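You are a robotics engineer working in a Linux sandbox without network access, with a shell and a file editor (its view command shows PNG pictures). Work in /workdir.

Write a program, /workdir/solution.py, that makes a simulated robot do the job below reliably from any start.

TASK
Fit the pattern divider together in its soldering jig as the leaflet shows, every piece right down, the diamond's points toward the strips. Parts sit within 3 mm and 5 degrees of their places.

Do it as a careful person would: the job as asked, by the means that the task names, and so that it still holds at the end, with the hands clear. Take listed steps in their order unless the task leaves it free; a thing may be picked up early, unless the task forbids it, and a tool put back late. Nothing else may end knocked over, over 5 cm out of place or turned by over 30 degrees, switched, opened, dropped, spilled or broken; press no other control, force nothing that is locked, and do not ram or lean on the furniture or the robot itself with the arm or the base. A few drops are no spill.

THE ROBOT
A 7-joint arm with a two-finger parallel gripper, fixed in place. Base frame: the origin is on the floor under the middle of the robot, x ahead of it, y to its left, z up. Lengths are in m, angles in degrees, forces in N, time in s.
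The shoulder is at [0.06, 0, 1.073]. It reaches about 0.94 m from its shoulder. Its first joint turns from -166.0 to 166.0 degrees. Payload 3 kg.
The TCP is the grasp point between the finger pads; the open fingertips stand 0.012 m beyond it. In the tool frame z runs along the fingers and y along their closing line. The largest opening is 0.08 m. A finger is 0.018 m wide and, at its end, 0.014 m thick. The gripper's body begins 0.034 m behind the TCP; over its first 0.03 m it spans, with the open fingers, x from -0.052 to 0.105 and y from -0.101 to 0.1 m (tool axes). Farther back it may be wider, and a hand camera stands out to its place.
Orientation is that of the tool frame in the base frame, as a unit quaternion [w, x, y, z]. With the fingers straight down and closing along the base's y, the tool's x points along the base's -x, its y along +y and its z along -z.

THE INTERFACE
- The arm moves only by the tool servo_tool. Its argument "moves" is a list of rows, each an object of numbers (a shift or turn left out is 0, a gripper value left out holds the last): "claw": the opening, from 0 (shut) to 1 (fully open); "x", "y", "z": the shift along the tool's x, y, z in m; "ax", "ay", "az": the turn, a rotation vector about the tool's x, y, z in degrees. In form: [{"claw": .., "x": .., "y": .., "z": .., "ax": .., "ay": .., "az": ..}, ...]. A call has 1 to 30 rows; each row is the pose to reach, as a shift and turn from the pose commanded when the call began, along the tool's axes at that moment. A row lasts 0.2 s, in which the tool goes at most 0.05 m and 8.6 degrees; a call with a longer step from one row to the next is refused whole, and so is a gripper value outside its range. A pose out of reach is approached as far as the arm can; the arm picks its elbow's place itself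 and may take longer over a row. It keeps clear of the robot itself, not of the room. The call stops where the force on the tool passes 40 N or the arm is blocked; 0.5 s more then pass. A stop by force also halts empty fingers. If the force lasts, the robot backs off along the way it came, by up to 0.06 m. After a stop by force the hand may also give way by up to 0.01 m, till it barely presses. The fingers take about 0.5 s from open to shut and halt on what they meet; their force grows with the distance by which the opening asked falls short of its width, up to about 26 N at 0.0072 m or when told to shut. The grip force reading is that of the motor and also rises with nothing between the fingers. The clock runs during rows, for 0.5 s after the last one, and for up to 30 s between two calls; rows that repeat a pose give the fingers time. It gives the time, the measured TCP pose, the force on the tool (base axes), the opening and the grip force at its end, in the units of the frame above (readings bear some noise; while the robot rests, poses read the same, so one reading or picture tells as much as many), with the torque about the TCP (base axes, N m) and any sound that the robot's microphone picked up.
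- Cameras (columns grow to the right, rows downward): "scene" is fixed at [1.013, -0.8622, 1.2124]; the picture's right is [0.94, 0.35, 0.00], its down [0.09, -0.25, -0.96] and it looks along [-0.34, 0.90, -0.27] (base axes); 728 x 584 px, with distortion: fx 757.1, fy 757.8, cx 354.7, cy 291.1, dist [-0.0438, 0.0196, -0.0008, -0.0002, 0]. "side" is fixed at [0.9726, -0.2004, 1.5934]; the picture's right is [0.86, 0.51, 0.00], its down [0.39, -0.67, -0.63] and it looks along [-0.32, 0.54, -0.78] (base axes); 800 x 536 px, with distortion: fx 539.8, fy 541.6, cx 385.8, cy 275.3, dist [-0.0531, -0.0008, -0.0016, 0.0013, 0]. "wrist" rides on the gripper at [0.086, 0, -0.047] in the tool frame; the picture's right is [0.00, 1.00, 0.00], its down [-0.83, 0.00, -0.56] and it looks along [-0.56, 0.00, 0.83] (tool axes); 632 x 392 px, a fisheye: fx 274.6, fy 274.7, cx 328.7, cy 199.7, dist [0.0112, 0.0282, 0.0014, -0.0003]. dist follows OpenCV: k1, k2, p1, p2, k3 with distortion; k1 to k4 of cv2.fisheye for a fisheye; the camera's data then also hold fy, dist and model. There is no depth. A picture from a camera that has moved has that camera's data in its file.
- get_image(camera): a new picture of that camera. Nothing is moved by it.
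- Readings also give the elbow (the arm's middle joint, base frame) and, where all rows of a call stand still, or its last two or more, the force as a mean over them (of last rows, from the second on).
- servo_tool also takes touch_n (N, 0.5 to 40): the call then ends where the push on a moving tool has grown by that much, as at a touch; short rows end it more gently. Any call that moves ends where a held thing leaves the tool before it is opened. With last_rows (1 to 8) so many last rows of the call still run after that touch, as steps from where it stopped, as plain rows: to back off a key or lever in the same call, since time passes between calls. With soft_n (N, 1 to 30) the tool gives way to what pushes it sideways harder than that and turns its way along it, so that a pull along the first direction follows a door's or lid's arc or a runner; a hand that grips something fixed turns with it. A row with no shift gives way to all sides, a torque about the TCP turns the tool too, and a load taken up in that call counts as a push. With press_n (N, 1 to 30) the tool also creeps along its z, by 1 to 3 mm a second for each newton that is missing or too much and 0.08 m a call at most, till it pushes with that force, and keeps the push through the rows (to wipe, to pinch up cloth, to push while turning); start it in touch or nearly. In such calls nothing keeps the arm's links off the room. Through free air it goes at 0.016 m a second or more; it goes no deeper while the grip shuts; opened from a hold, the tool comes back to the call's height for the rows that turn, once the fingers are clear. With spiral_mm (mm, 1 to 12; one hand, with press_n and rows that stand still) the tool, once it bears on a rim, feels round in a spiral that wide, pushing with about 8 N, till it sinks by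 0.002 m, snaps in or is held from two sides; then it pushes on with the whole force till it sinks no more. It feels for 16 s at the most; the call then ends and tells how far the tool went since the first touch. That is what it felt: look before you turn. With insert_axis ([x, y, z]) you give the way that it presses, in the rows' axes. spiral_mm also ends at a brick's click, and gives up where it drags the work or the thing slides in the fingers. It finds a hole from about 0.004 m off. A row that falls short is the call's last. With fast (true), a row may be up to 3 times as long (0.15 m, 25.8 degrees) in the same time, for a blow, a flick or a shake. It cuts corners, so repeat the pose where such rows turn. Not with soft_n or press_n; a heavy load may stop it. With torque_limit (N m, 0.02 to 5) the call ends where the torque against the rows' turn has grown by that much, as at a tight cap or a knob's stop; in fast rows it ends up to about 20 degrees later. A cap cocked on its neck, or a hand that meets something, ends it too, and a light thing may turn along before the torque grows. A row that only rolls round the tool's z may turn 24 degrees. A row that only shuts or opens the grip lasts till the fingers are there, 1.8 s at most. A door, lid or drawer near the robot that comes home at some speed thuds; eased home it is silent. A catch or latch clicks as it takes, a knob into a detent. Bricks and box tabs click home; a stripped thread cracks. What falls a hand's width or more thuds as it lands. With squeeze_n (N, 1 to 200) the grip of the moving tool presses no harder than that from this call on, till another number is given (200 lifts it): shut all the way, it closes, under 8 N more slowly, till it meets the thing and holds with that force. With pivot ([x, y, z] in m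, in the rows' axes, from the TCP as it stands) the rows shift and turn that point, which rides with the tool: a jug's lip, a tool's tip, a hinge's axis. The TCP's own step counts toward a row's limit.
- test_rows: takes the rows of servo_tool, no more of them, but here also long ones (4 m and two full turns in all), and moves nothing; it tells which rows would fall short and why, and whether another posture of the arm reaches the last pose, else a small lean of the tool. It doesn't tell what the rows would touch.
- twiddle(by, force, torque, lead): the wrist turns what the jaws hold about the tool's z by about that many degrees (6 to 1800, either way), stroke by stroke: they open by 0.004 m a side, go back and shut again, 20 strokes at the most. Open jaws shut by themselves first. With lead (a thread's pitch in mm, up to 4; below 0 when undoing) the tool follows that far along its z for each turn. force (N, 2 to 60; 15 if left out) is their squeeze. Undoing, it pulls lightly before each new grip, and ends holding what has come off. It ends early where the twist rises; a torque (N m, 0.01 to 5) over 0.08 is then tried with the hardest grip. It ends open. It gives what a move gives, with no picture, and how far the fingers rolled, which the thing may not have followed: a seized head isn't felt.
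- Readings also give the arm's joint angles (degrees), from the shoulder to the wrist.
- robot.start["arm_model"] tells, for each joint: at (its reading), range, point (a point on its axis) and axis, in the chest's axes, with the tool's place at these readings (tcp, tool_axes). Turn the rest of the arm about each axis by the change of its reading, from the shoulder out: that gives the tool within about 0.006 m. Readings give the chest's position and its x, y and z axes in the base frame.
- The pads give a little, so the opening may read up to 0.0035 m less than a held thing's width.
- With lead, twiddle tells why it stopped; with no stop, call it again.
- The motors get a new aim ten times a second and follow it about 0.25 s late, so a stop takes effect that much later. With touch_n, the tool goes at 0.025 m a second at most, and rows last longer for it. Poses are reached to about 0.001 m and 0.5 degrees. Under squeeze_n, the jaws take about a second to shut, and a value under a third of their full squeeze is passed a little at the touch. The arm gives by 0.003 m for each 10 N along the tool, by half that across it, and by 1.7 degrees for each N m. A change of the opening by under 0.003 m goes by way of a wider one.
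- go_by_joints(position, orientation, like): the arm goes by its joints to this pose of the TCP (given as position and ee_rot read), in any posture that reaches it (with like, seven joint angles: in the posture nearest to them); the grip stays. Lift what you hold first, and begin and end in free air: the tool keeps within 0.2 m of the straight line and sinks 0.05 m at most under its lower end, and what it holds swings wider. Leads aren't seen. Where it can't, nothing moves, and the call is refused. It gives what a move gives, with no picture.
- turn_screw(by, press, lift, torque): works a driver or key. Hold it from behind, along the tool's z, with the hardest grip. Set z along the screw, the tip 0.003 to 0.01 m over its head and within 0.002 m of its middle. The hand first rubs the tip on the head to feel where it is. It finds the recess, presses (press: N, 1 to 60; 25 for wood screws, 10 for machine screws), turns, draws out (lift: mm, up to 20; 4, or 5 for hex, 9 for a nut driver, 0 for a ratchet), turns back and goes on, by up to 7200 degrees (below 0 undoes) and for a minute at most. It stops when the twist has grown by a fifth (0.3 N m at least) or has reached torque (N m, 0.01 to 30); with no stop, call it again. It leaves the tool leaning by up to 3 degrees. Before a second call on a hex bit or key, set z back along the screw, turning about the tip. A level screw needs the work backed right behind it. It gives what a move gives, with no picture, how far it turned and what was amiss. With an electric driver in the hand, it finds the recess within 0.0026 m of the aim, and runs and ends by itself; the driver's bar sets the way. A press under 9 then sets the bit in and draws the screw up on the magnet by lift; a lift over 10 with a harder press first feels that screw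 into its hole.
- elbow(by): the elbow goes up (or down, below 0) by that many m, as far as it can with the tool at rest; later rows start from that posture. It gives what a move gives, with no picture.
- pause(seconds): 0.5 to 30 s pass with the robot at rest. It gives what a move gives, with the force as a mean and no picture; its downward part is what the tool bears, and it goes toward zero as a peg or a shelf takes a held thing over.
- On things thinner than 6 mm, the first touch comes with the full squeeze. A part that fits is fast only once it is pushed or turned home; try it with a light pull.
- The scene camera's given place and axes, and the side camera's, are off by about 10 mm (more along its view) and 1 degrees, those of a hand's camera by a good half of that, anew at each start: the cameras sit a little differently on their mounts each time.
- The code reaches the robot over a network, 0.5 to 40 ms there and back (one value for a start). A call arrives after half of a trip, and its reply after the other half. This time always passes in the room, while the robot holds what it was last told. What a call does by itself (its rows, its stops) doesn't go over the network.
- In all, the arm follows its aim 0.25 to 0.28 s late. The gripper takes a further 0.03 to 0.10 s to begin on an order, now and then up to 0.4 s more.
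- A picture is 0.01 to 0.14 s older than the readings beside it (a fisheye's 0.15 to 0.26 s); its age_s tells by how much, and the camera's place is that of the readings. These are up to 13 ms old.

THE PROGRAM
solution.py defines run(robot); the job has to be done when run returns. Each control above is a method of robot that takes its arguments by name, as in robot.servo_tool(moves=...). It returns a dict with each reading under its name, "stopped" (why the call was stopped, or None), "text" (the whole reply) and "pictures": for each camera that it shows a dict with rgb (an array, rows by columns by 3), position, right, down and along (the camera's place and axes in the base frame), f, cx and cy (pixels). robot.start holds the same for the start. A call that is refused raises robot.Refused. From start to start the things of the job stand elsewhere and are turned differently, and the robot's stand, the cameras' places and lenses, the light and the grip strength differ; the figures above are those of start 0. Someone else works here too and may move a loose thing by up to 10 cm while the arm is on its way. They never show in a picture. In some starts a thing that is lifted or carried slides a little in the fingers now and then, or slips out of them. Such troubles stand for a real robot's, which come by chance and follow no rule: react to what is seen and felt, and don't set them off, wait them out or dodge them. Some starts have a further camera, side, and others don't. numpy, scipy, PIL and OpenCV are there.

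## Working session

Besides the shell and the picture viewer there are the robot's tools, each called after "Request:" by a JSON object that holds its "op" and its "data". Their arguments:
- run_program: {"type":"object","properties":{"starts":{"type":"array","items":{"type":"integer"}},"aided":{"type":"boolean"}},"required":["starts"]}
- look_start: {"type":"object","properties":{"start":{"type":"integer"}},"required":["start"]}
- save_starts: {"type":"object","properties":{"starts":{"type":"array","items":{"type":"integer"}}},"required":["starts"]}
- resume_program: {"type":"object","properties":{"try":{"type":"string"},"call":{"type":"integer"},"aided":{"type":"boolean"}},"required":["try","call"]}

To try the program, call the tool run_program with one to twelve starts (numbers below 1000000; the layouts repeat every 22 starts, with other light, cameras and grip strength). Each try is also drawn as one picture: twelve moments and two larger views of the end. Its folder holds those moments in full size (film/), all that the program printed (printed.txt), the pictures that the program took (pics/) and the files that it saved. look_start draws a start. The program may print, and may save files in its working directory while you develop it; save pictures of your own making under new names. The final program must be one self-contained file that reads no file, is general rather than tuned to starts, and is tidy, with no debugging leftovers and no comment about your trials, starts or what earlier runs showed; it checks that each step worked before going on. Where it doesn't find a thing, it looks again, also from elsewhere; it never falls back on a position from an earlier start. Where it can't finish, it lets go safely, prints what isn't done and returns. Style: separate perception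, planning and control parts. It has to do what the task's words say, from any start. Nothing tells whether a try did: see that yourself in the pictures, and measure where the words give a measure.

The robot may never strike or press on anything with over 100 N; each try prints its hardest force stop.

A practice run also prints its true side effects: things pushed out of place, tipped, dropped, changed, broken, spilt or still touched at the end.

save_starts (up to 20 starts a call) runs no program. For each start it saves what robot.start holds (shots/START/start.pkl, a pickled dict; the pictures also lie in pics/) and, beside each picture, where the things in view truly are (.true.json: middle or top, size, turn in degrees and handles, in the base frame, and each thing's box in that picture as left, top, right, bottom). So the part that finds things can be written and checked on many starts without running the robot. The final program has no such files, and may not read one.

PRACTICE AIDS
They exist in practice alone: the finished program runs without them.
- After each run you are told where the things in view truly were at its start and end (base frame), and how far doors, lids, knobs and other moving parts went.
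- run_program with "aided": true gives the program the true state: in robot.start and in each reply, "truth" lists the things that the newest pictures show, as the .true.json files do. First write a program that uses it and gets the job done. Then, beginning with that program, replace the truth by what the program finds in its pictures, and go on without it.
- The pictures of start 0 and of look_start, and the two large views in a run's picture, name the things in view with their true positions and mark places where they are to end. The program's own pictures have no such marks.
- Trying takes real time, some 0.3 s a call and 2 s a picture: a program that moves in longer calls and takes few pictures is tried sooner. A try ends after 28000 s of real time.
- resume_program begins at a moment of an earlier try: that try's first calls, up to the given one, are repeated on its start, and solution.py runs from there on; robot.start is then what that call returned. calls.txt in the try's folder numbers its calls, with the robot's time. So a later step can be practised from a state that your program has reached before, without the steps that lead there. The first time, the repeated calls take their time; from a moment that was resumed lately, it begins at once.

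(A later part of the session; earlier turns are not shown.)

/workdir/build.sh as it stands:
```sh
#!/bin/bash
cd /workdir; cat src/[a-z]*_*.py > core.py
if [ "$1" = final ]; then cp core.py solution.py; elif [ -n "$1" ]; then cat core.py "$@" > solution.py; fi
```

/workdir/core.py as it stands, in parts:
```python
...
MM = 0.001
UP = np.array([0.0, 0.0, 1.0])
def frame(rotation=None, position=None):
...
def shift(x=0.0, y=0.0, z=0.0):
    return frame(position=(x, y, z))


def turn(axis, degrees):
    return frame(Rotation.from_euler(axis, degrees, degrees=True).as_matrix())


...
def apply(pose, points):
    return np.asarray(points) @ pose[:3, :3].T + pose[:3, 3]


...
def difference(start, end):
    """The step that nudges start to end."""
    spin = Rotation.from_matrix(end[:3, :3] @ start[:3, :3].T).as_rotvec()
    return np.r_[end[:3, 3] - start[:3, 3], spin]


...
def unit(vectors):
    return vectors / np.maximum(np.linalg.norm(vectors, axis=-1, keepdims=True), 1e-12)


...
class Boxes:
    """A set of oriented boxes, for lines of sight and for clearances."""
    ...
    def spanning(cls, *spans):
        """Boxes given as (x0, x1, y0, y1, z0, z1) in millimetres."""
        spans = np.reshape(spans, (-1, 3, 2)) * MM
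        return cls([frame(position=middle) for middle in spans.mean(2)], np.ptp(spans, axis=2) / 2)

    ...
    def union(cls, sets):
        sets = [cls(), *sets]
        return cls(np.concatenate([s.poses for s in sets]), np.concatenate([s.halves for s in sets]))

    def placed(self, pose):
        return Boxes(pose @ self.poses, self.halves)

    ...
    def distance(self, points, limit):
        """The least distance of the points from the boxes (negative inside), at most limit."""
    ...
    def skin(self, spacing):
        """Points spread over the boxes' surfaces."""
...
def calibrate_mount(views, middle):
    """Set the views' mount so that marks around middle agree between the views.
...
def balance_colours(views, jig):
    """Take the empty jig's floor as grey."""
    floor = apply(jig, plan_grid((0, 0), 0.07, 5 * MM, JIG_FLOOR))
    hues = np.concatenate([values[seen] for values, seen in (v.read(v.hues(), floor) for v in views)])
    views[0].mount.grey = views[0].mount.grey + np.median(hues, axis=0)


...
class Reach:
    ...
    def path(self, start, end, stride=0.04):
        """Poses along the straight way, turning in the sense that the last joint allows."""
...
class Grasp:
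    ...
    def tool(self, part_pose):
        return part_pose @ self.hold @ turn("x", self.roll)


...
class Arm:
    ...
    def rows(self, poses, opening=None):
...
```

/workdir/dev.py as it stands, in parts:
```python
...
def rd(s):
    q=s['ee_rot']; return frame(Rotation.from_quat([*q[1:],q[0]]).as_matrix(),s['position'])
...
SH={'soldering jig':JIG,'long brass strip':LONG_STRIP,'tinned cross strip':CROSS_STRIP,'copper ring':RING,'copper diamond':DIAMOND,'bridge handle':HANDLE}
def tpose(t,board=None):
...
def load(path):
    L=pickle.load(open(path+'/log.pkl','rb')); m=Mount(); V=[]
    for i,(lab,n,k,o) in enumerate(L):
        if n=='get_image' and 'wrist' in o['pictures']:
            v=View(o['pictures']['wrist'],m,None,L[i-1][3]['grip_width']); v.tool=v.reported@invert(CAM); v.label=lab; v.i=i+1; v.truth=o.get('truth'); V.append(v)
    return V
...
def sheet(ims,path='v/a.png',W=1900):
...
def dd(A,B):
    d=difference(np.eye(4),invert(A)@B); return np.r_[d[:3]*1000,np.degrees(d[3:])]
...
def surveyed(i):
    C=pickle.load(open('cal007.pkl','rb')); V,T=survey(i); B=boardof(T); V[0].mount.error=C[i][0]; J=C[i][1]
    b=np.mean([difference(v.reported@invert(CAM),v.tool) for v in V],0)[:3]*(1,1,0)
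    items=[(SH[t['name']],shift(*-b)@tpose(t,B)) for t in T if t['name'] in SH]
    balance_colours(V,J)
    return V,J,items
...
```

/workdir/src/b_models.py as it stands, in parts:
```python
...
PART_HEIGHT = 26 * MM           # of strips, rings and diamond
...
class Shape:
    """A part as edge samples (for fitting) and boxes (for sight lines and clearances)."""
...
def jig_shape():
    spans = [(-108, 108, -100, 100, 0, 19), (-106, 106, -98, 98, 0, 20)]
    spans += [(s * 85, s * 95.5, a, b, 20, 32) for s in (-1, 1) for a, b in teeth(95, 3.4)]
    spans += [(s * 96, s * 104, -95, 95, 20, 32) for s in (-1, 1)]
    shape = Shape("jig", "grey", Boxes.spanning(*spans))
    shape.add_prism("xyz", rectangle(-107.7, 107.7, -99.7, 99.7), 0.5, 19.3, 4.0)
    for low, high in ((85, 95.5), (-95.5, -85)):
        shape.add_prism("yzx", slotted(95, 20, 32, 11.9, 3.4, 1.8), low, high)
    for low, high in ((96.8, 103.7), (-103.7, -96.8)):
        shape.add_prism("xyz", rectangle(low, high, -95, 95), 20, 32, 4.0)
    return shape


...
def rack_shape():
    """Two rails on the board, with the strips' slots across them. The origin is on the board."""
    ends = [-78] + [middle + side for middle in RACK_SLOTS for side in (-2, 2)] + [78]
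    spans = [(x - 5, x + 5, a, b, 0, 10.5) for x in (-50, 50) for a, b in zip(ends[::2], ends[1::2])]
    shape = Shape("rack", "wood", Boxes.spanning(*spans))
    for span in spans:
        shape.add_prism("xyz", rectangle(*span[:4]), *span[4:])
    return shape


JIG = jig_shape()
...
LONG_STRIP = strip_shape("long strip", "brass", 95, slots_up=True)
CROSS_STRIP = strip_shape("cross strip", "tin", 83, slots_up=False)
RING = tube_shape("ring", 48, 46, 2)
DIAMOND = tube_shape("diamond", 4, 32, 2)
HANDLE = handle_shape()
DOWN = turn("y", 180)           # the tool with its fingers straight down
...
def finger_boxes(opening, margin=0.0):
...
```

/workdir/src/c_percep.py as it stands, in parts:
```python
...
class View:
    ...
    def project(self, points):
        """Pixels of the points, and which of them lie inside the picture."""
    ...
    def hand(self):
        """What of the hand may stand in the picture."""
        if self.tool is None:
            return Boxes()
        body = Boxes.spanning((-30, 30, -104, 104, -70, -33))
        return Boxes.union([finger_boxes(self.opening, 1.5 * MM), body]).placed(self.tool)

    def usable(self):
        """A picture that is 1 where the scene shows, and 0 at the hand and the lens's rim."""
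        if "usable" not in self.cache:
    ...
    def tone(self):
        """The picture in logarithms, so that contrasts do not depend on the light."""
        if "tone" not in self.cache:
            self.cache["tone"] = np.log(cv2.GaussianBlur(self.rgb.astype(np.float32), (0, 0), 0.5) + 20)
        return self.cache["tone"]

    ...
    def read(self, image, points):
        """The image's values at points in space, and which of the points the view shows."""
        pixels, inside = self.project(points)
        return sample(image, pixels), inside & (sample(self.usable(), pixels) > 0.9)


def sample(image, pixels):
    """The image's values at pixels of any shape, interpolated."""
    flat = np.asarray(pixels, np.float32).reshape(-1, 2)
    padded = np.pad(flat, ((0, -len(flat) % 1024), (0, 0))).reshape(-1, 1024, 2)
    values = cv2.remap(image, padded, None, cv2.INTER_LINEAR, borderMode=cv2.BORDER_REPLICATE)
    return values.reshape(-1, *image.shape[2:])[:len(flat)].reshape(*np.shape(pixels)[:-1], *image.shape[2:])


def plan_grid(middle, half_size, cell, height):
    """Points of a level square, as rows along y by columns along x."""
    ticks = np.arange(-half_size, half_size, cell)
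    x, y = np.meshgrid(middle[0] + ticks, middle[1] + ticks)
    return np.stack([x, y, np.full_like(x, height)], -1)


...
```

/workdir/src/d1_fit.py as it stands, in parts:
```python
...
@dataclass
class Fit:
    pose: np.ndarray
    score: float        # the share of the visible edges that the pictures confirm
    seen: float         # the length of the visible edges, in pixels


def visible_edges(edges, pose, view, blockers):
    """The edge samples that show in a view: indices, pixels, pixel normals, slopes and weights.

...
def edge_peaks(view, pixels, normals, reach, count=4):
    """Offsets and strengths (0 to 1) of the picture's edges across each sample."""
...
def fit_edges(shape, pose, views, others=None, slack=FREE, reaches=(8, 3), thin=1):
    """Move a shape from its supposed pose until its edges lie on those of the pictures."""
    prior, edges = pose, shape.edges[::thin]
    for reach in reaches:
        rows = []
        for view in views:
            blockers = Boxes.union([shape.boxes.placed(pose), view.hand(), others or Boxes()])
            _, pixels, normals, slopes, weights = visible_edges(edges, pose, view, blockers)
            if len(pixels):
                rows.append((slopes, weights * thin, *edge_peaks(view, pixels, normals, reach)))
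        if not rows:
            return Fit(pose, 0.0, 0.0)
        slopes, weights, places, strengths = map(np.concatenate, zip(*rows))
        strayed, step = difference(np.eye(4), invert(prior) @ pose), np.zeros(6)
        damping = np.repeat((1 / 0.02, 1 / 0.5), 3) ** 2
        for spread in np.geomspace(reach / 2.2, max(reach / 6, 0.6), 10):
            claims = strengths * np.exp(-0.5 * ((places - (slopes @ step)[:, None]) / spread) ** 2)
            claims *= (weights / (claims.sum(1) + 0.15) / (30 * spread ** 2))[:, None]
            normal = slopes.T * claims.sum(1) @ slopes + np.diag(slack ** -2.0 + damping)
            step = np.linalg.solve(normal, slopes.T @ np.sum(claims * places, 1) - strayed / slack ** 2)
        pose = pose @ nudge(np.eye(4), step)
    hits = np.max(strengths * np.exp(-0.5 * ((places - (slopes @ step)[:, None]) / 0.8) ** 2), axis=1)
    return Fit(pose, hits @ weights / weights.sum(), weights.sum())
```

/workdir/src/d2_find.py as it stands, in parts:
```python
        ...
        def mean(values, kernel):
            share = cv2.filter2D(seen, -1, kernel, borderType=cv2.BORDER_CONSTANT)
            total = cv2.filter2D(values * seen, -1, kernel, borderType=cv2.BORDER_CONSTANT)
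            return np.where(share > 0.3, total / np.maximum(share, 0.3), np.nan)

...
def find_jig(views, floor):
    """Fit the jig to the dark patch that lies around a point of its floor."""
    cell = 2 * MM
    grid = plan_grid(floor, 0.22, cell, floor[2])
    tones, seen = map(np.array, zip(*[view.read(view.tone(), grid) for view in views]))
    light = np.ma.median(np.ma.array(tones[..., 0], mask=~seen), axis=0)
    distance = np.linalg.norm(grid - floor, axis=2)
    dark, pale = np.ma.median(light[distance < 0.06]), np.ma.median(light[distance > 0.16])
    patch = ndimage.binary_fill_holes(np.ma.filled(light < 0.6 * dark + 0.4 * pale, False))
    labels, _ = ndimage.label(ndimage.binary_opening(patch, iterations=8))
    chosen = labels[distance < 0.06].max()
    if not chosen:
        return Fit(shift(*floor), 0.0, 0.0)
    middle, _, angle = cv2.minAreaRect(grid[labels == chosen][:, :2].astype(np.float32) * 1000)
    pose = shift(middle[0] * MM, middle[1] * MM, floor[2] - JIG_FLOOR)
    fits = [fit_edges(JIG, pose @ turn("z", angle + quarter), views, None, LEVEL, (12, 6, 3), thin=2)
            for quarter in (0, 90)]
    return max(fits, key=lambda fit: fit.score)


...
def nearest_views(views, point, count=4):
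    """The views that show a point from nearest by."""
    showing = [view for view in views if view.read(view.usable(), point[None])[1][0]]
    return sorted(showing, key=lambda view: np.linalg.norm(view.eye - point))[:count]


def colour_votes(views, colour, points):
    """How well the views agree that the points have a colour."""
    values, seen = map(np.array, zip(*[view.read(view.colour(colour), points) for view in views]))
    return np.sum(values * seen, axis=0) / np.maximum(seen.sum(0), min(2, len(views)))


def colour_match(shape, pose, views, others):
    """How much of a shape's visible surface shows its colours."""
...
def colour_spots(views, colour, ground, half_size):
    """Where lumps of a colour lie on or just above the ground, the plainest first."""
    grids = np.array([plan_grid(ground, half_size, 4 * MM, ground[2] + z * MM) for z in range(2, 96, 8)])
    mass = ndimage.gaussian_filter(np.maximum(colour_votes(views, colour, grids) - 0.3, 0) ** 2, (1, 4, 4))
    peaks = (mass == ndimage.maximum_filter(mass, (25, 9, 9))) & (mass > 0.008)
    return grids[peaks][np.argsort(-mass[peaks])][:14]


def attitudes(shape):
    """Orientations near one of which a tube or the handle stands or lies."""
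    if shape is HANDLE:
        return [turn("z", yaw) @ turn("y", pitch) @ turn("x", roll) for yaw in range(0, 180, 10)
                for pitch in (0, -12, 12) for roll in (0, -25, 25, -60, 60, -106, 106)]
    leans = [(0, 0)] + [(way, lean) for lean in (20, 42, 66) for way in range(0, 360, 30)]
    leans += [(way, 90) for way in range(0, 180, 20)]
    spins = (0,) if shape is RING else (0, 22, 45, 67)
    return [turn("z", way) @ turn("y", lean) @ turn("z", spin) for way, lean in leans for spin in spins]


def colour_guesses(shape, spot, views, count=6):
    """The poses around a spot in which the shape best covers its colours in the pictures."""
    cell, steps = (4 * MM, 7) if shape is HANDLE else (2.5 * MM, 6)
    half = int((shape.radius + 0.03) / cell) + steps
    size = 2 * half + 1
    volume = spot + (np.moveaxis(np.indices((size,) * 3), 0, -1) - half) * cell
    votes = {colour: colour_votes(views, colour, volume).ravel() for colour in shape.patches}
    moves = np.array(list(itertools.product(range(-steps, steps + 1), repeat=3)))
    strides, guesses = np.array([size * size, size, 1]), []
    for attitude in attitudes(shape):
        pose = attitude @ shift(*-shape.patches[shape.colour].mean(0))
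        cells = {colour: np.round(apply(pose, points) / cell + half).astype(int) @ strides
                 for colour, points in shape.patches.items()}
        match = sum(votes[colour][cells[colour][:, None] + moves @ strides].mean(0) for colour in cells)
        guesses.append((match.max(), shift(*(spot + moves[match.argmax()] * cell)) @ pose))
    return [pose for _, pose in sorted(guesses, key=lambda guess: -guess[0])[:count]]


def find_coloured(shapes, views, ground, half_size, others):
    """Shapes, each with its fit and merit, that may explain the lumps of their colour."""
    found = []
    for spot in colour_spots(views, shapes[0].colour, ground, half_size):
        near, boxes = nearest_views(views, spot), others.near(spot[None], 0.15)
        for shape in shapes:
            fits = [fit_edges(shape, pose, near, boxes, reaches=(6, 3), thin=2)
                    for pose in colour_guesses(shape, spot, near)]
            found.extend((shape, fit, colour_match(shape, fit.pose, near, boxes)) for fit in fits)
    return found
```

```bash
cd /workdir && python - <<'E'
s=open('src/c_percep.py').read()
s=s.replace('''        if self.tool is None:
            return Boxes()
        body = Boxes.spanning((-30, 30, -104, 104, -70, -33))
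        return Boxes.union([finger_boxes(self.opening, 1.5 * MM), body]).placed(self.tool)
''','''        if self.tool is None:
            return Boxes()
        if "hand" not in self.cache:
            body = Boxes.spanning((-30, 30, -104, 104, -70, -33))
            self.cache["hand"] = Boxes.union([finger_boxes(self.opening, 1.5 * MM), body])
        return self.cache["hand"].placed(self.tool)
''')
open('src/c_percep.py','w').write(s)
s=open('src/d2_find.py').read()
a=s.index('def attitudes')
s=s[:a]+'''def attitudes(shape):
    """Orientations near one of which a tube or the handle stands or lies."""
    if shape is HANDLE:
        return [turn("z", yaw) @ turn("y", pitch) @ turn("x", roll) for yaw in range(0, 180, 10)
                for pitch in (0, -12, 12) for roll in (0, -25, 25, -60, 60, -106, 106)]
    leans = [(0, 0)] + [(way, 28) for way in range(0, 360, 60)] + [(way, 60) for way in range(0, 360, 45)]
    leans += [(way, 90) for way in range(0, 180, 30)]
    spins = (0,) if shape is RING else (0, 30, 60)
    return [turn("z", way) @ turn("y", lean) @ turn("z", spin) for way, lean in leans for spin in spins]


def colour_guesses(shape, spot, views):
    """Poses around a spot in which the shape covers its colours in the pictures, the best first."""
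    cell, steps = (4 * MM, 7) if shape is HANDLE else (2.5 * MM, 6)
    half = int((shape.radius + 0.012) / cell) + steps
    size = 2 * half + 1
    volume = spot + (np.moveaxis(np.indices((size,) * 3), 0, -1) - half) * cell
    votes = {colour: colour_votes(views, colour, volume).ravel() for colour in shape.patches}
    moves = np.array(list(itertools.product(range(-steps, steps + 1), repeat=3)))
    strides, guesses = np.array([size * size, size, 1]), []
    for attitude in attitudes(shape):
        pose = attitude @ shift(*-shape.patches[shape.colour].mean(0))
        cells = {colour: np.round(apply(pose, points) / cell + half).astype(int) @ strides
                 for colour, points in shape.patches.items()}
        match = np.mean([votes[c][cells[c][:, None] + moves @ strides].mean(0) for c in cells], axis=0)
        guesses.append((match.max(), shift(*(spot + moves[match.argmax()] * cell)) @ pose))
    guesses.sort(key=lambda guess: -guess[0])
    return [pose for match, pose in guesses if match > max(0.3, 0.7 * guesses[0][0])]


def coloured_parts(shapes, views, ground, half_size, others):
    """Fits of the shapes to the lumps of their colour."""
    found = []
    for spot in colour_spots(views, shapes[0].colour, ground, half_size):
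        near, boxes = nearest_views(views, spot), others.near(spot[None], 0.15)
        for shape in shapes:
            rough = [fit_edges(shape, pose, near[:3], boxes, reaches=(6, 4), thin=3)
                     for pose in colour_guesses(shape, spot, near)[:12 if shape is HANDLE else None]]
            for fit in sorted(rough, key=lambda fit: -fit.score)[:3]:
                found.append(fit_edges(shape, fit.pose, near, boxes, reaches=(5, 3)))
    return found


def edge_support(views, points, tangents):
    """How well the views show edges through the points and along the tangents, from 0 to 1."""
    total, count = 0.0, 0
    for view in views:
        slopes, seen = view.read(view.slopes(), points)
        x, y = np.moveaxis(unit(view.project(points + tangents * MM)[0] - view.project(points)[0]), -1, 0)
        along = np.maximum(slopes[..., 0] * x * x + 2 * slopes[..., 1] * x * y + slopes[..., 2] * y * y, 0)
        across = np.maximum(slopes[..., 0] + slopes[..., 2] - 5 * along, 0)
        total, count = total + seen * across / (across + 0.05 ** 2), count + seen
    return total / np.maximum(count, 2)


def straight_edges(view, grid):
    """The straight edges that a view shows on a level grid, as the sight lines of their ends."""
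    tones, seen = view.read(view.tone(), grid)
    detector, ends = cv2.createLineSegmentDetector(quant=1.5), [np.zeros((0, 2, 2))]
    for picture in (70 * (tones[..., 0] - 2.5), 200 * (tones[..., 0] - tones[..., 2]) + 30):
        lines = detector.detect(np.clip(picture, 0, 255).astype(np.uint8))[0]
        ends += [] if lines is None else [lines.reshape(-1, 2, 2)]
    ends = np.concatenate(ends)
    ends = ends[sample(seen.astype(np.float32), ends.mean(1)) > 0.9]
    points = sample(grid.astype(np.float32), ends)
    return unit(points[np.linalg.norm(points[:, 0] - points[:, 1], axis=1) > 22 * MM] - view.eye)


def long_lines(views, ground, half_size, count=60):
    """Long straight edges in space, not far above the ground: (middle, direction) of each."""
    grid = plan_grid(ground, half_size, 0.9 * MM, ground[2] + 0.015)
    edges, middles, ways = [(view.eye, straight_edges(view, grid)) for view in views], [], []
    for (eye, rays), (other_eye, other_rays) in itertools.combinations(edges, 2):
        planes, other_planes = (unit(np.cross(r[:, 0], r[:, 1])) for r in (rays, other_rays))
        crossing = np.cross(planes[:, None], other_planes)
        i, j = np.nonzero((np.linalg.norm(crossing, axis=2) > 0.2) & (np.abs(unit(crossing)[..., 2]) < 0.35))
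        way, spans = unit(crossing[i, j]), []
        for start, sights, through, plane in ((eye, rays[i], other_eye, other_planes[j]),
                                              (other_eye, other_rays[j], eye, planes[i])):
            depths = (plane @ (through - start))[:, None] / np.einsum("nki,ni->nk", sights, plane)
            spans.append(start + sights * depths[..., None])
        places = np.sort(np.einsum("snki,ni->snk", np.array(spans), way), axis=2)
        heights = spans[0][..., 2] - ground[2]
        good = (places[..., 1].min(0) - places[..., 0].max(0) > 0.015) & np.all(np.abs(heights - 0.03) < 0.045, 1)
        middles.extend(spans[0][good].mean(1))
        ways.extend(way[good])
    if not middles:
        return []
    middles, ways = np.array(middles), np.array(ways)
    steps = np.arange(-30, 31) * 5 * MM
    support = edge_support(views, middles[:, None] + steps[:, None] * ways[:, None], ways[:, None])
    means = ndimage.uniform_filter1d(support, 33, axis=1)[:, 16:-16]
    middles, lines = middles + ways * steps[16 + means.argmax(1), None], []
    for k in np.argsort(-means.max(1)):
        ends = middles[k] + np.outer((-0.07, 0.07), ways[k])
        if len(lines) == count or means[k].max() < 0.3:
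            break
        if all(np.linalg.norm(np.cross(ends - middle, way), axis=1).max() > 3.5 * MM for middle, way in lines):
            lines.append((middles[k], ways[k]))
    return lines


def strip_guess(shape, line, views):
    """The strip's best pose with one of its long edges on a line, and the support of the rest."""
    (middle, way), half = line, shape.skin[:, 0].max()
    level = frame(np.c_[way, unit(np.cross(UP, way)), unit(np.cross(way, np.cross(UP, way)))], middle)
    poses = np.array([level @ turn("x", roll) @ shift(z=PART_HEIGHT / 2) for roll in range(0, 360, 6)])
    far_edge = np.c_[np.linspace(-0.07, 0.07, 15), np.zeros(15), np.full(15, PART_HEIGHT / 2)]
    widthways = edge_support(views, np.array([apply(pose, far_edge) for pose in poses]), way).mean(1)
    slides = np.arange(-30, 31, 1.5) * MM
    ends = np.array([(side * half, 0, z * MM) for side in (-1, 1) for z in (-8, -3, 3, 8)])
    guesses = []
    for k in signal.argrelmax(widthways, order=3, mode="wrap")[0]:
        points = apply(poses[k], ends) + slides[:, None, None] * way
        lengthways = edge_support(views, points, poses[k][:3, 2]).mean(1)
        guesses.append((widthways[k] * lengthways.max(), poses[k] @ shift(slides[lengthways.argmax()])))
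    return max(guesses, key=lambda guess: guess[0], default=(0.0, level))


def strip_parts(shapes, views, ground, half_size, others):
    """Fits of strips to the long edges in a square region."""
    views, guesses, found = nearest_views(views, ground, 5), [], []
    for line, shape in itertools.product(long_lines(views, ground, half_size), shapes):
        support, pose = strip_guess(shape, line, views)
        colour = colour_votes(views, shape.colour, apply(pose, shape.patches[shape.colour])).mean()
        if others.distance(apply(pose, shape.skin), 0.01) > -4 * MM:
            guesses.append((support * colour, shape, pose))
    for _, shape, pose in sorted(guesses, key=lambda guess: -guess[0])[:16]:
        found += [fit_edges(shape, pose @ turn("x", flip), views, others, reaches=(5, 3)) for flip in (0, 180)]
    return found
'''
open('src/d2_find.py','w').write(s)
s=open('src/d1_fit.py').read()
s=s.replace('''class Fit:
    pose: np.ndarray
    score: float        # the share of the visible edges that the pictures confirm
    seen: float         # the length of the visible edges, in pixels
''','''class Fit:
    shape: Shape
    pose: np.ndarray
    score: float = 0.0      # the share of the visible edges that the pictures confirm
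    detail: float = 0.0     # the same for those edges that do not run along the shape's x axis
    colour: float = 0.0     # the share of the visible surface that has the shape's colours
    seen: float = 0.0       # the length of the visible edges, in pixels
''')
s=s.replace('''    prior, edges = pose, shape.edges[::thin]
''','''    prior, edges, others = pose, shape.edges[::thin], others or Boxes()
''')
s=s.replace('''view.hand(), others or Boxes()])
            _, pixels, normals, slopes, weights = visible_edges(edges, pose, view, blockers)
            if len(pixels):
                rows.append((slopes, weights * thin, *edge_peaks(view, pixels, normals, reach)))
        if not rows:
            return Fit(pose, 0.0, 0.0)
        slopes, weights, places, strengths = map(np.concatenate, zip(*rows))''','''view.hand(), others])
            index, pixels, normals, slopes, weights = visible_edges(edges, pose, view, blockers)
            if len(pixels):
                rows.append((index, slopes, weights * thin, *edge_peaks(view, pixels, normals, reach)))
        if not rows:
            return Fit(shape, pose)
        index, slopes, weights, places, strengths = map(np.concatenate, zip(*rows))''')
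s=s.replace('''    return Fit(pose, hits @ weights / weights.sum(), weights.sum())''','''    crosswise = weights * (np.abs(edges[index, 1, 0]) < 0.9)
    colour = colour_match(shape, pose, views, others) if thin == 1 else 0.0
    return Fit(shape, pose, hits @ weights / weights.sum(), hits @ crosswise / max(crosswise.sum(), 1), colour,
               weights.sum())''')
open('src/d1_fit.py','w').write(s)
s=open('src/d2_find.py').read()
s=s.replace("return Fit(shift(*floor), 0.0, 0.0)","return Fit(JIG, shift(*floor))")
open('src/d2_find.py','w').write(s)
s=open('src/b_models.py').read()
s=s.replace('Shape("jig", "grey"','Shape("jig", "tin"').replace('Shape("rack", "wood"','Shape("rack", "copper"')
open('src/b_models.py','w').write(s)
E
./build.sh; cat >> dev.py <<'E'
def top(F,key,n=8):
    F=sorted(F,key=lambda f:-key(f)); G=[]
    for f in F:
        if all(np.linalg.norm(f.pose[:3,3]-g.pose[:3,3])>.018 for g in G): G.append(f)
    return G[:n]
def show(G,items): return ' | '.join(f'{f.shape.name[0]} {f.score:.2f} {f.detail:.2f} {f.colour:.2f} '+match(f.shape,f.pose,items) for f in G)
E
cat > t11.py <<'E'
from dev import *
for i in (0,3,6,9):
    V,J,items=surveyed(i); t=time.time()
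    F=coloured_parts((RING,DIAMOND),V,J[:3,3],.5,JIG.boxes.placed(J))
    print(i,round(time.time()-t,1),show(top(F,lambda f:f.score**2*f.colour,6),items))
    for sh in(LONG_STRIP,CROSS_STRIP):
        c=np.mean([p[:3,3] for s,p in items if s is sh],0); c[2]=J[2,3]; t=time.time()
        F=strip_parts((LONG_STRIP,CROSS_STRIP),V,c,.2,JIG.boxes.placed(J))
        print('  ',round(time.time()-t,1),show(top(F,lambda f:f.score*f.detail*f.colour,6),items))
E
python t11.py
```

```text
0 5.2 r 0.74 0.74 0.74 ok d0.5 a0 r0 | r 0.74 0.73 0.74 ok d1.4 a0 r0 | r 0.68 0.66 0.86 ok d0.2 a1 r0 | r 0.66 0.66 0.83 ok d1.5 a1 r0 | d 0.73 0.73 0.61 ok d1.3 a2 r1
   3.6 c 0.67 0.69 0.85 jig d187.8 a5 r43 | c 0.76 0.63 0.82 jig d215.3 a6 r51 | l 0.70 0.69 0.71 ok d0.5 a0 r2 | l 0.69 0.71 0.69 ok d0.4 a0 r1 | c 0.71 0.68 0.69 jig d212.3 a5 r46 | l 0.67 0.66 0.74 ok d0.8 a0 r2
   3.6 c 0.73 0.75 0.98 ok d1.5 a0 r5 | c 0.71 0.66 0.96 ok d1.4 a0 r0 | c 0.65 0.63 0.99 ok d2.4 a1 r15 | l 0.65 0.65 0.85 cross strip d149.2 a75 r74 | c 0.52 0.34 0.99 jig d105.3 a90 r137 | c 0.51 0.31 1.00 jig d95.1 a90 r52
3 6.4 r 0.58 0.59 0.66 ok d0.7 a2 r0 | r 0.59 0.58 0.61 ok d0.8 a2 r0 | d 0.62 0.63 0.49 ok d1.1 a5 r5 | r 0.56 0.54 0.52 ok d0.7 a2 r0 | r 0.55 0.54 0.48 ok d0.9 a1 r0 | d 0.49 0.50 0.30 long strip d208.7 a67 r84
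   4.6 l 0.62 0.53 0.72 ok d0.4 a1 r7 | l 0.60 0.49 0.76 ok d2.5 a0 r6 | l 0.59 0.51 0.68 ok d1.2 a1 r1 | l 0.54 0.51 0.73 ok d0.6 a0 r2
   4.5 c 0.65 0.52 0.99 ok d70.0 a0 r83 | c 0.65 0.52 0.98 ok d1.2 a0 r5 | c 0.64 0.69 0.65 ok d181.0 a81 r46 | c 0.62 0.64 0.69 ok d171.2 a81 r45 | c 0.65 0.39 0.99 ok d85.4 a1 r65 | c 0.56 0.45 0.98 ok d0.8 a1 r8
6 6.1 r 0.61 0.60 0.78 ok d1.2 a2 r0 | r 0.62 0.61 0.61 ok d1.3 a2 r0 | r 0.61 0.59 0.61 ok d1.1 a1 r0 | r 0.58 0.58 0.56 ok d2.3 a6 r0 | d 0.58 0.60 0.55 ok d1.2 a5 r2
   3.7 l 0.67 0.60 0.65 ok d0.8 a0 r5 | l 0.62 0.52 0.70 ok d2.6 a1 r5 | c 0.56 0.41 0.90 jig d107.2 a0 r156 | c 0.40 0.38 0.66 long strip d27.4 a2 r48 | c 0.66 0.57 0.26 ring d97.7 a9 r0
   4.6 c 0.63 0.51 0.99 ok d2.0 a0 r0 | c 0.59 0.49 0.99 ok d3.0 a0 r5 | c 0.56 0.54 0.81 ok d161.0 a86 r41 | c 0.57 0.53 0.80 jig d175.3 a79 r42 | c 0.47 0.29 1.00 jig d99.7 a90 r69 | c 0.40 0.34 0.99 jig d105.3 a89 r42
9 4.7 r 0.77 0.78 0.82 ok d1.8 a1 r0 | r 0.71 0.72 0.86 ok d2.6 a13 r0 | r 0.82 0.80 0.56 ok d1.1 a0 r0 | d 0.76 0.74 0.52 ok d1.4 a1 r1 | r 0.72 0.72 0.41 ok d1.6 a1 r0 | d 0.40 0.41 0.91 ring d39.7 a73 r0
   4.2 l 0.74 0.78 0.68 ok d1.2 a0 r2 | l 0.76 0.74 0.68 ok d1.0 a0 r0 | l 0.75 0.71 0.68 ok d0.7 a0 r0 | l 0.73 0.70 0.59 ok d1.4 a0 r1 | c 0.55 0.54 1.00 jig d100.4 a90 r66 | c 0.64 0.41 0.94 jig d107.5 a90 r8
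   4.2 c 0.81 0.78 0.98 ok d0.9 a0 r0 | c 0.80 0.78 0.97 ok d0.6 a0 r0 | c 0.73 0.70 0.98 ok d0.8 a0 r1 | c 0.77 0.69 0.76 jig d207.7 a8 r51 | c 0.72 0.62 0.79 ok d199.5 a88 r129
```

```bash
cd /workdir && cat >> dev.py <<'E'
import os
def loadcal(path):
    V=load(path); f=path+'/cal.pkl'
    T=V[0].truth; J=tpose([t for t in T if 'jig' in t['name']][0])
    if not os.path.exists(f):
        st=path.split('start')[-1]; C=pickle.load(open('cal007.pkl','rb'))
        if int(st) in C: e=C[int(st)][0]
        else:
            calibrate_mount([v for v in V if v.label=='find'][:9]+V[:1],J[:3,3]+(0,0,.01)); e=V[0].mount.error
        pickle.dump(e,open(f,'wb'))
    V[0].mount.error=pickle.load(open(f,'rb'))
    L=pickle.load(open(path+'/log.pkl','rb'))
    b=np.median([difference(v.tool,rd(L[v.i-2][3]))[:3] for v in V],0)
    for v in V: v.tool=rd(L[v.i-2][3]); v.tool[:2,3]-=b[:2]; v.bias=b*(1,1,0)
    balance_colours(V[:1],J)
    return V,shift(*-V[0].bias)@J
E
grep -h -E "OFF|LOST|MOVED" runs/010_start*/log.txt | cut -c1-150; cat > t13.py <<'E'
from dev import *
V,J=loadcal('runs/010_start7'); H=[v for v in V if v.label=='hover']
sheet([np.ascontiguousarray(v.rgb[:,100:560,::-1]) for v in (H[0],H[2],H[4],H[6],H[8],H[11],H[-2],H[-1])])
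E
python t13.py
```

```text
267 OFF [-1.2 -0.1 -0.3]
360 LOST {'name': 'tinned cross strip', 'centre': [0.59, 0.371, 0.782], 'size': [0.166, 0.002, 0.026], 'yaw': 45.0, 'tilt': 0, 'foot_top_z': [0.769, 0
366 MOVED {'name': 'tinned cross strip', 'centre': [0.8, 0.231, 0.761], 'size': [0.166, 0.002, 0.026], 'yaw': 45.0, 'tilt': 90, 'foot_top_z': [0.76, 0
587 LOST {'name': 'copper diamond', 'centre': [0.705, 0.123, 0.765], 'size': [0.032, 0.032, 0.026], 'yaw': 133.0, 'tilt': 90, 'foot_top_z': [0.749, 0.
593 MOVED {'name': 'copper diamond', 'centre': [0.705, 0.123, 0.765], 'size': [0.032, 0.032, 0.026], 'yaw': 133.0, 'tilt': 90, 'foot_top_z': [0.749, 0
123 OFF [ 1.5 -0.   0. ]
491 OFF [1.4 0.1 0.7]
538 OFF [ 1.2 -0.   0.1]
585 OFF [-0.9 -0.4  1.3]
630 OFF [1.3 0.6 0.1]
579 LOST {'name': 'copper ring', 'centre': [0.608, 0.425, 0.782], 'size': [0.046, 0.046, 0.026], 'yaw': -135.0, 'tilt': 0, 'foot_top_z': [0.769, 0.795
584 MOVED {'name': 'copper ring', 'centre': [0.491, 0.438, 0.762], 'size': [0.046, 0.046, 0.026], 'yaw': -145.0, 'tilt': 0, 'foot_top_z': [0.749, 0.77
613 OFF [0.3 1.3 0.7]
661 OFF [-0.4 -0.2  1.2]
358 LOST {'name': 'tinned cross strip', 'centre': [0.626, 0.406, 0.782], 'size': [0.166, 0.002, 0.026], 'yaw': 45.0, 'tilt': 0, 'foot_top_z': [0.769, 
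438 OFF [ 0.  -0.9  0.8]
482 LOST {'name': 'copper ring', 'centre': [0.536, 0.425, 0.782], 'size': [0.046, 0.046, 0.026], 'yaw': 134.0, 'tilt': 0, 'foot_top_z': [0.769, 0.795]
488 MOVED {'name': 'copper ring', 'centre': [0.408, 0.489, 0.762], 'size': [0.046, 0.046, 0.026], 'yaw': -116.0, 'tilt': 0, 'foot_top_z': [0.749, 0.77
321 OFF [0.9 0.4 0.9]
515 OFF [-1.2  0.4 -0.8]
161 OFF [-0.8 -0.8 14.1]
301 LOST {'name': 'tinned cross strip', 'centre': [0.52, 0.442, 0.782], 'size': [0.166, 0.002, 0.026], 'yaw': 45.0, 'tilt': 0, 'foot_top_z': [0.769, 0
336 OFF [-1.  -0.4 -0.6]
617 OFF [ 0.1 -0.3 -1.3]
305 OFF [ 0.4 -0.1  2.6]
399 OFF [-0.   0.5  2.8]
448 OFF [-1.3 -0.1 -0.5]
```

View /workdir/v/a.png

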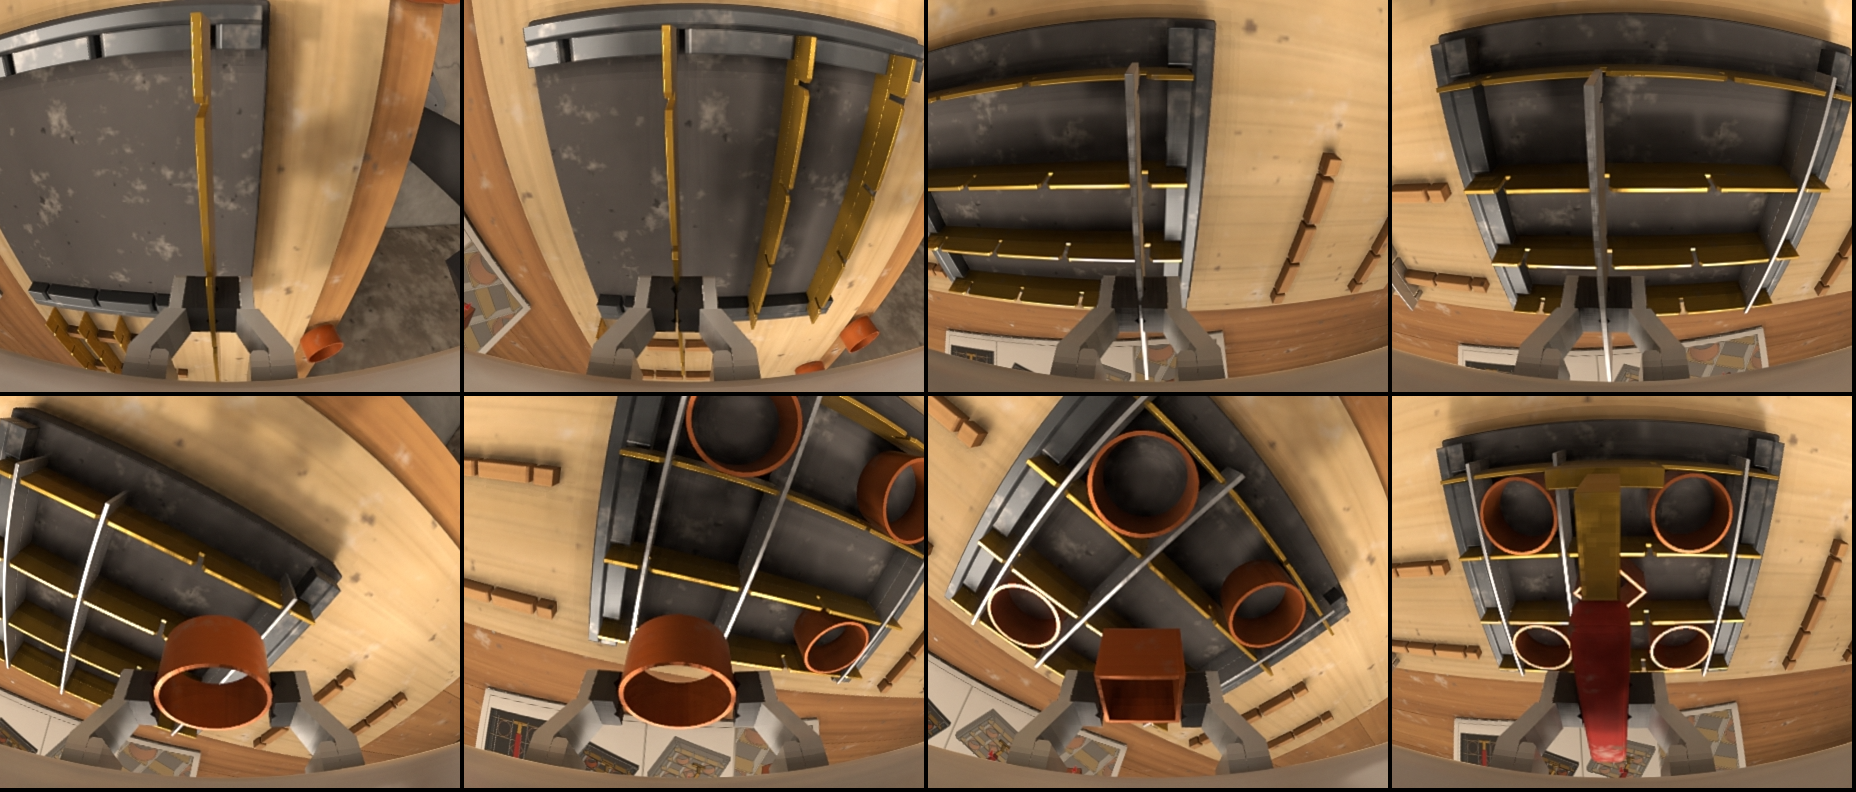

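```bash
cd /workdir
cat > t14.py <<'E'
from dev import *
import re
np.set_printoptions(precision=1)
for st in (7,8,1):
    V,J=loadcal(f'runs/010_start{st}')
    for v in V:
        if v.label not in('hover',): continue
        t=min([t for t in v.truth if t['name'] in SH and 'jig' not in t['name']],key=lambda t:np.linalg.norm(t['centre']-v.tool[:3,3]))
        if t['centre'][2]<.8: continue
        sh=SH[t['name']]; P=shift(*-v.bias)@tpose(dict(t,tilt=0))
        if sh is not RING:
            P=max([P@turn('z',a) for a in range(0,360,90 if sh is DIAMOND else 180)],key=lambda P:-P[:3,0]@v.tool[:3,0])
        else: P[:3,:3]=(v.tool@DOWN)[:3,:3]
        P[:3,:3]=Rotation.align_vectors([v.tool[:3,1],UP],[[0,1,0],[0,0,1]],weights=[100,1])[0].as_matrix()
        slack=np.array([.003,.001,.004,.01,.05,.01]); t0=time.time()
        F=[fit_edges(sh,P@shift(.001,0,z*MM),[v],None,slack,(12,6,3)) for z in (-9,-6,-3,1,3,6)]
        f=max(F,key=lambda f:f.score)
        print(st,sh.name,dd(P,f.pose),'%.2f %.2f'%(f.score,f.detail),np.array([dd(P,g.pose)[2] for g in F]),np.array([g.score*10 for g in F]))
E
python t14.py
```

```text
7 long strip [-0.2  0.5 -0.2  0.1 -0.1 -0. ] 0.73 0.65 [-7.9 -3.1 -0.2 -0.1 -0.1  1.2] [6.7 6.9 7.3 7.2 7.2 7. ]
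7 long strip [ 0.1  1.6  0.1  0.2 -0.  -0.1] 0.75 0.63 [-7.1 -7.1 -4.1  0.1 -0.3  1.3] [6.9 6.8 7.1 7.5 7.5 6.9]
7 long strip [-0.3  1.5 -0.1 -0.1  0.6 -0.1] 0.80 0.68 [-8.9 -6.7 -4.6 -0.1  0.3  3.5] [7.2 7.  7.7 8.  7.9 7.9]
7 long strip [-0.3  1.1  1.   0.2 -0.1  0. ] 0.79 0.61 [-8.8 -6.5 -2.4  0.8  1.   2.7] [6.8 7.  7.3 7.7 7.9 7.1]
7 cross strip [-0.5 -0.7 -4.2 -0.2  1.   0. ] 0.77 0.63 [-5.7 -4.2 -3.  -0.6  1.4  2.9] [7.6 7.7 7.6 7.6 7.6 7.6]
7 cross strip [-1.3 -0.3 -0.7  0.2  0.6  0.1] 0.78 0.70 [-1.4 -0.7  0.5  1.   1.7  3.2] [7.8 7.8 7.8 7.7 7.1 7.1]
7 cross strip [-1.  -0.6 -2.2  0.4  0.7 -0. ] 0.76 0.62 [-3.3 -2.2 -1.1  0.3  1.4  4.4] [7.5 7.6 7.5 7.4 7.2 6.4]
7 ring [-1.4 -0.4  1.1 -0.1 -0.3 -0. ] 0.77 0.76 [1.1 1.1 1.1 1.1 1.1 6.2] [7.6 7.6 7.7 7.6 7.6 3.8]
7 ring [-0.3 -0.3  0.4 -0.1 -0.5 -0. ] 0.87 0.87 [-1.5  0.3  0.4  0.4  0.4  0.4] [7.4 8.7 8.7 8.7 8.7 8.7]
7 ring [-1.2  0.   0.6  0.   0.3 -0. ] 0.80 0.80 [0.5 0.5 0.6 0.6 0.6 0.9] [8.  7.9 7.9 8.  8.  6.8]
7 ring [-1.1 -0.1  0.8  0.1 -0.6 -0. ] 0.84 0.83 [-1.4  0.8  0.8  0.8  0.8  0.8] [7.1 8.2 8.2 8.3 8.3 8.4]
7 diamond [-1.9  0.6  0.5 -0.1 -0.6 -0.2] 0.83 0.82 [-1.  -0.8  0.5  0.5  0.5  5.9] [7.1 7.1 8.3 8.3 8.3 3.4]
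7 handle [-0.6 -0.  -0.6 -0.   0.5  0. ] 0.66 0.58 [-1.  -0.9 -0.9 -0.6 -0.6 -0.1] [6.3 6.3 6.5 6.4 6.6 6.3]
8 long strip [ 0.  -0.3 -0.8 -0.1 -0.1 -0.1] 0.76 0.69 [-6.6 -3.  -0.8 -0.8  0.8  3.1] [6.8 7.4 7.6 7.6 7.4 6.4]
8 long strip [ 0.6  0.1 -1.  -0.  -0.1  0. ] 0.76 0.69 [-5.6 -4.1 -2.8 -1.   1.2  2.9] [6.6 7.1 7.5 7.6 7.5 6.5]
8 long strip [ 0.  -0.1 -1.6 -0.1  0.  -0.1] 0.77 0.68 [-5.5 -4.5 -1.6 -1.6  0.7  2.3] [6.7 7.  7.7 7.7 7.2 6.5]
8 long strip [-0.2 -0.3 -1.6  0.2 -0.2 -0. ] 0.75 0.69 [-6.2 -3.5 -1.6 -1.2  0.9  2.4] [6.7 7.3 7.5 7.3 7.1 6.6]
8 cross strip [ 0.3  0.1  0.4  0.1  0.  -0.1] 0.78 0.69 [-1.2  0.4  1.2  2.6  3.1  3.7] [7.5 7.8 7.7 7.5 7.6 7.4]
8 cross strip [ 0.5  0.3  1.4 -0.1  0.  -0. ] 0.76 0.57 [-0.6 -0.2  0.8  1.4  1.6  2.1] [7.5 7.5 7.5 7.6 7.5 7.4]
8 cross strip [ 0.7  0.4  1.9 -0.1  0.3 -0.2] 0.75 0.66 [-2.5 -0.6  0.2  1.9  2.5  3.3] [7.2 7.4 7.4 7.5 7.3 7.2]
8 cross strip [ 0.5 -0.3 -0.8  0.6 -0.2  0.1] 0.79 0.68 [-12.1  -0.8  -0.7   1.2   1.3   2.4] [5.9 7.9 7.8 7.5 7.4 7.2]
8 ring [ 0.3 -0.7 -1.4  0.   0.5  0. ] 0.79 0.79 [-1.4 -1.3 -1.3 -1.3 -1.3  4.3] [7.9 7.8 7.8 7.8 7.8 3.4]
8 ring [ 0.3  0.2 -1.3 -0.2 -0.2 -0. ] 0.80 0.80 [-1.4 -1.4 -1.4 -1.4 -1.3  5. ] [7.9 7.9 7.9 7.9 8.  3.1]
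8 ring [ 1.1 -0.1 -1.   0.2 -0.7  0. ] 0.78 0.77 [-8.7 -1.  -1.  -1.  -1.   7.7] [2.7 7.8 7.8 7.8 7.8 2.8]
8 ring [ 1.3 -0.1 -1.9  0.2 -0.4 -0. ] 0.81 0.79 [-4.2 -1.9 -1.9 -1.9 -1.9  4.7] [5.6 8.1 8.  8.  8.1 2.8]
8 diamond [-0.2  0.  -0.5 -0.1  0.3 -0.1] 0.82 0.79 [-8.6 -0.5 -0.5 -0.5 -0.4  5.9] [3.4 8.2 8.1 8.1 8.1 3.8]
8 handle [ 0.9  0.3 -1.4 -0.  -0.1 -0.1] 0.55 0.53 [-9.3 -3.  -1.4 -0.4  0.   7.7] [3.  4.2 5.5 4.5 4.6 3.6]
1 long strip [-0.   0.5  5.  -0.4  1.3 -0.1] 0.75 0.62 [-5.9 -2.8 -0.1  1.9  1.9  5. ] [6.8 7.2 7.  7.5 7.4 7.5]
1 long strip [-0.1  0.4  1.1 -0.7 -0.   0. ] 0.68 0.70 [-2.2 -3.  -0.7  1.1  1.1  3.2] [6.3 6.2 6.5 6.8 6.7 6.8]
1 long strip [ 1.5  0.1  4.5 -1.2 -2.2  0.2] 0.75 0.58 [-6.3 -4.2  0.5  0.6  0.6  4.5] [6.8 6.8 7.5 7.3 7.3 7.5]
1 long strip [ 1.5 -0.5  3.8 -1.2 -1.4  0.2] 0.77 0.65 [-4.4 -3.3 -1.3  0.4  1.8  3.8] [6.9 7.1 7.2 7.6 7.7 7.7]
1 cross strip [ 0.5  0.2  6.4 -0.5  1.1 -0.1] 0.83 0.74 [-1.8  4.1  5.3  5.8  6.4  7.2] [7.3 8.1 8.3 8.3 8.3 8.3]
1 cross strip [-0.6  0.2  6.2 -0.6  0.3 -0.1] 0.88 0.88 [-0.4  0.3  2.2  5.4  5.8  6.2] [7.4 7.5 7.7 8.6 8.6 8.8]
1 cross strip [ 1.   0.5  7.6 -0.5  0.3  0.2] 0.84 0.78 [-2.3  1.4  3.8  5.7  6.7  7.6] [7.3 7.7 8.1 8.3 8.3 8.4]
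1 ring [-0.2 -0.1  0.9  0.1 -0.7  0. ] 0.77 0.75 [-8.   0.9  0.9  0.9  0.9  4.2] [2.4 7.7 7.6 7.6 7.6 3.1]
1 ring [ 0.1 -0.4  0.9 -0.4 -0.6 -0. ] 0.67 0.67 [-8.2 -2.8  0.8  0.8  0.9  5.6] [2.3 5.  6.7 6.6 6.7 2.6]
1 ring [-0.3  0.   1.4 -0.2  0.3 -0. ] 0.81 0.80 [-10.1  -1.2   1.4   1.4   1.4   4.8] [2.4 5.6 8.  8.  8.1 5.5]
1 ring [-0.6  0.3  0.4  0.1 -0.1 -0. ] 0.73 0.71 [-7.   0.4  0.4  0.4  0.4  8.2] [2.4 7.2 7.3 7.3 7.3 2.8]
1 handle [ 0.6  0.   0.9 -0.3 -0.   0. ] 0.67 0.56 [-3.3  0.9  0.9  1.1  1.5  0.6] [4.7 5.9 6.7 6.7 6.5 6.1]
```

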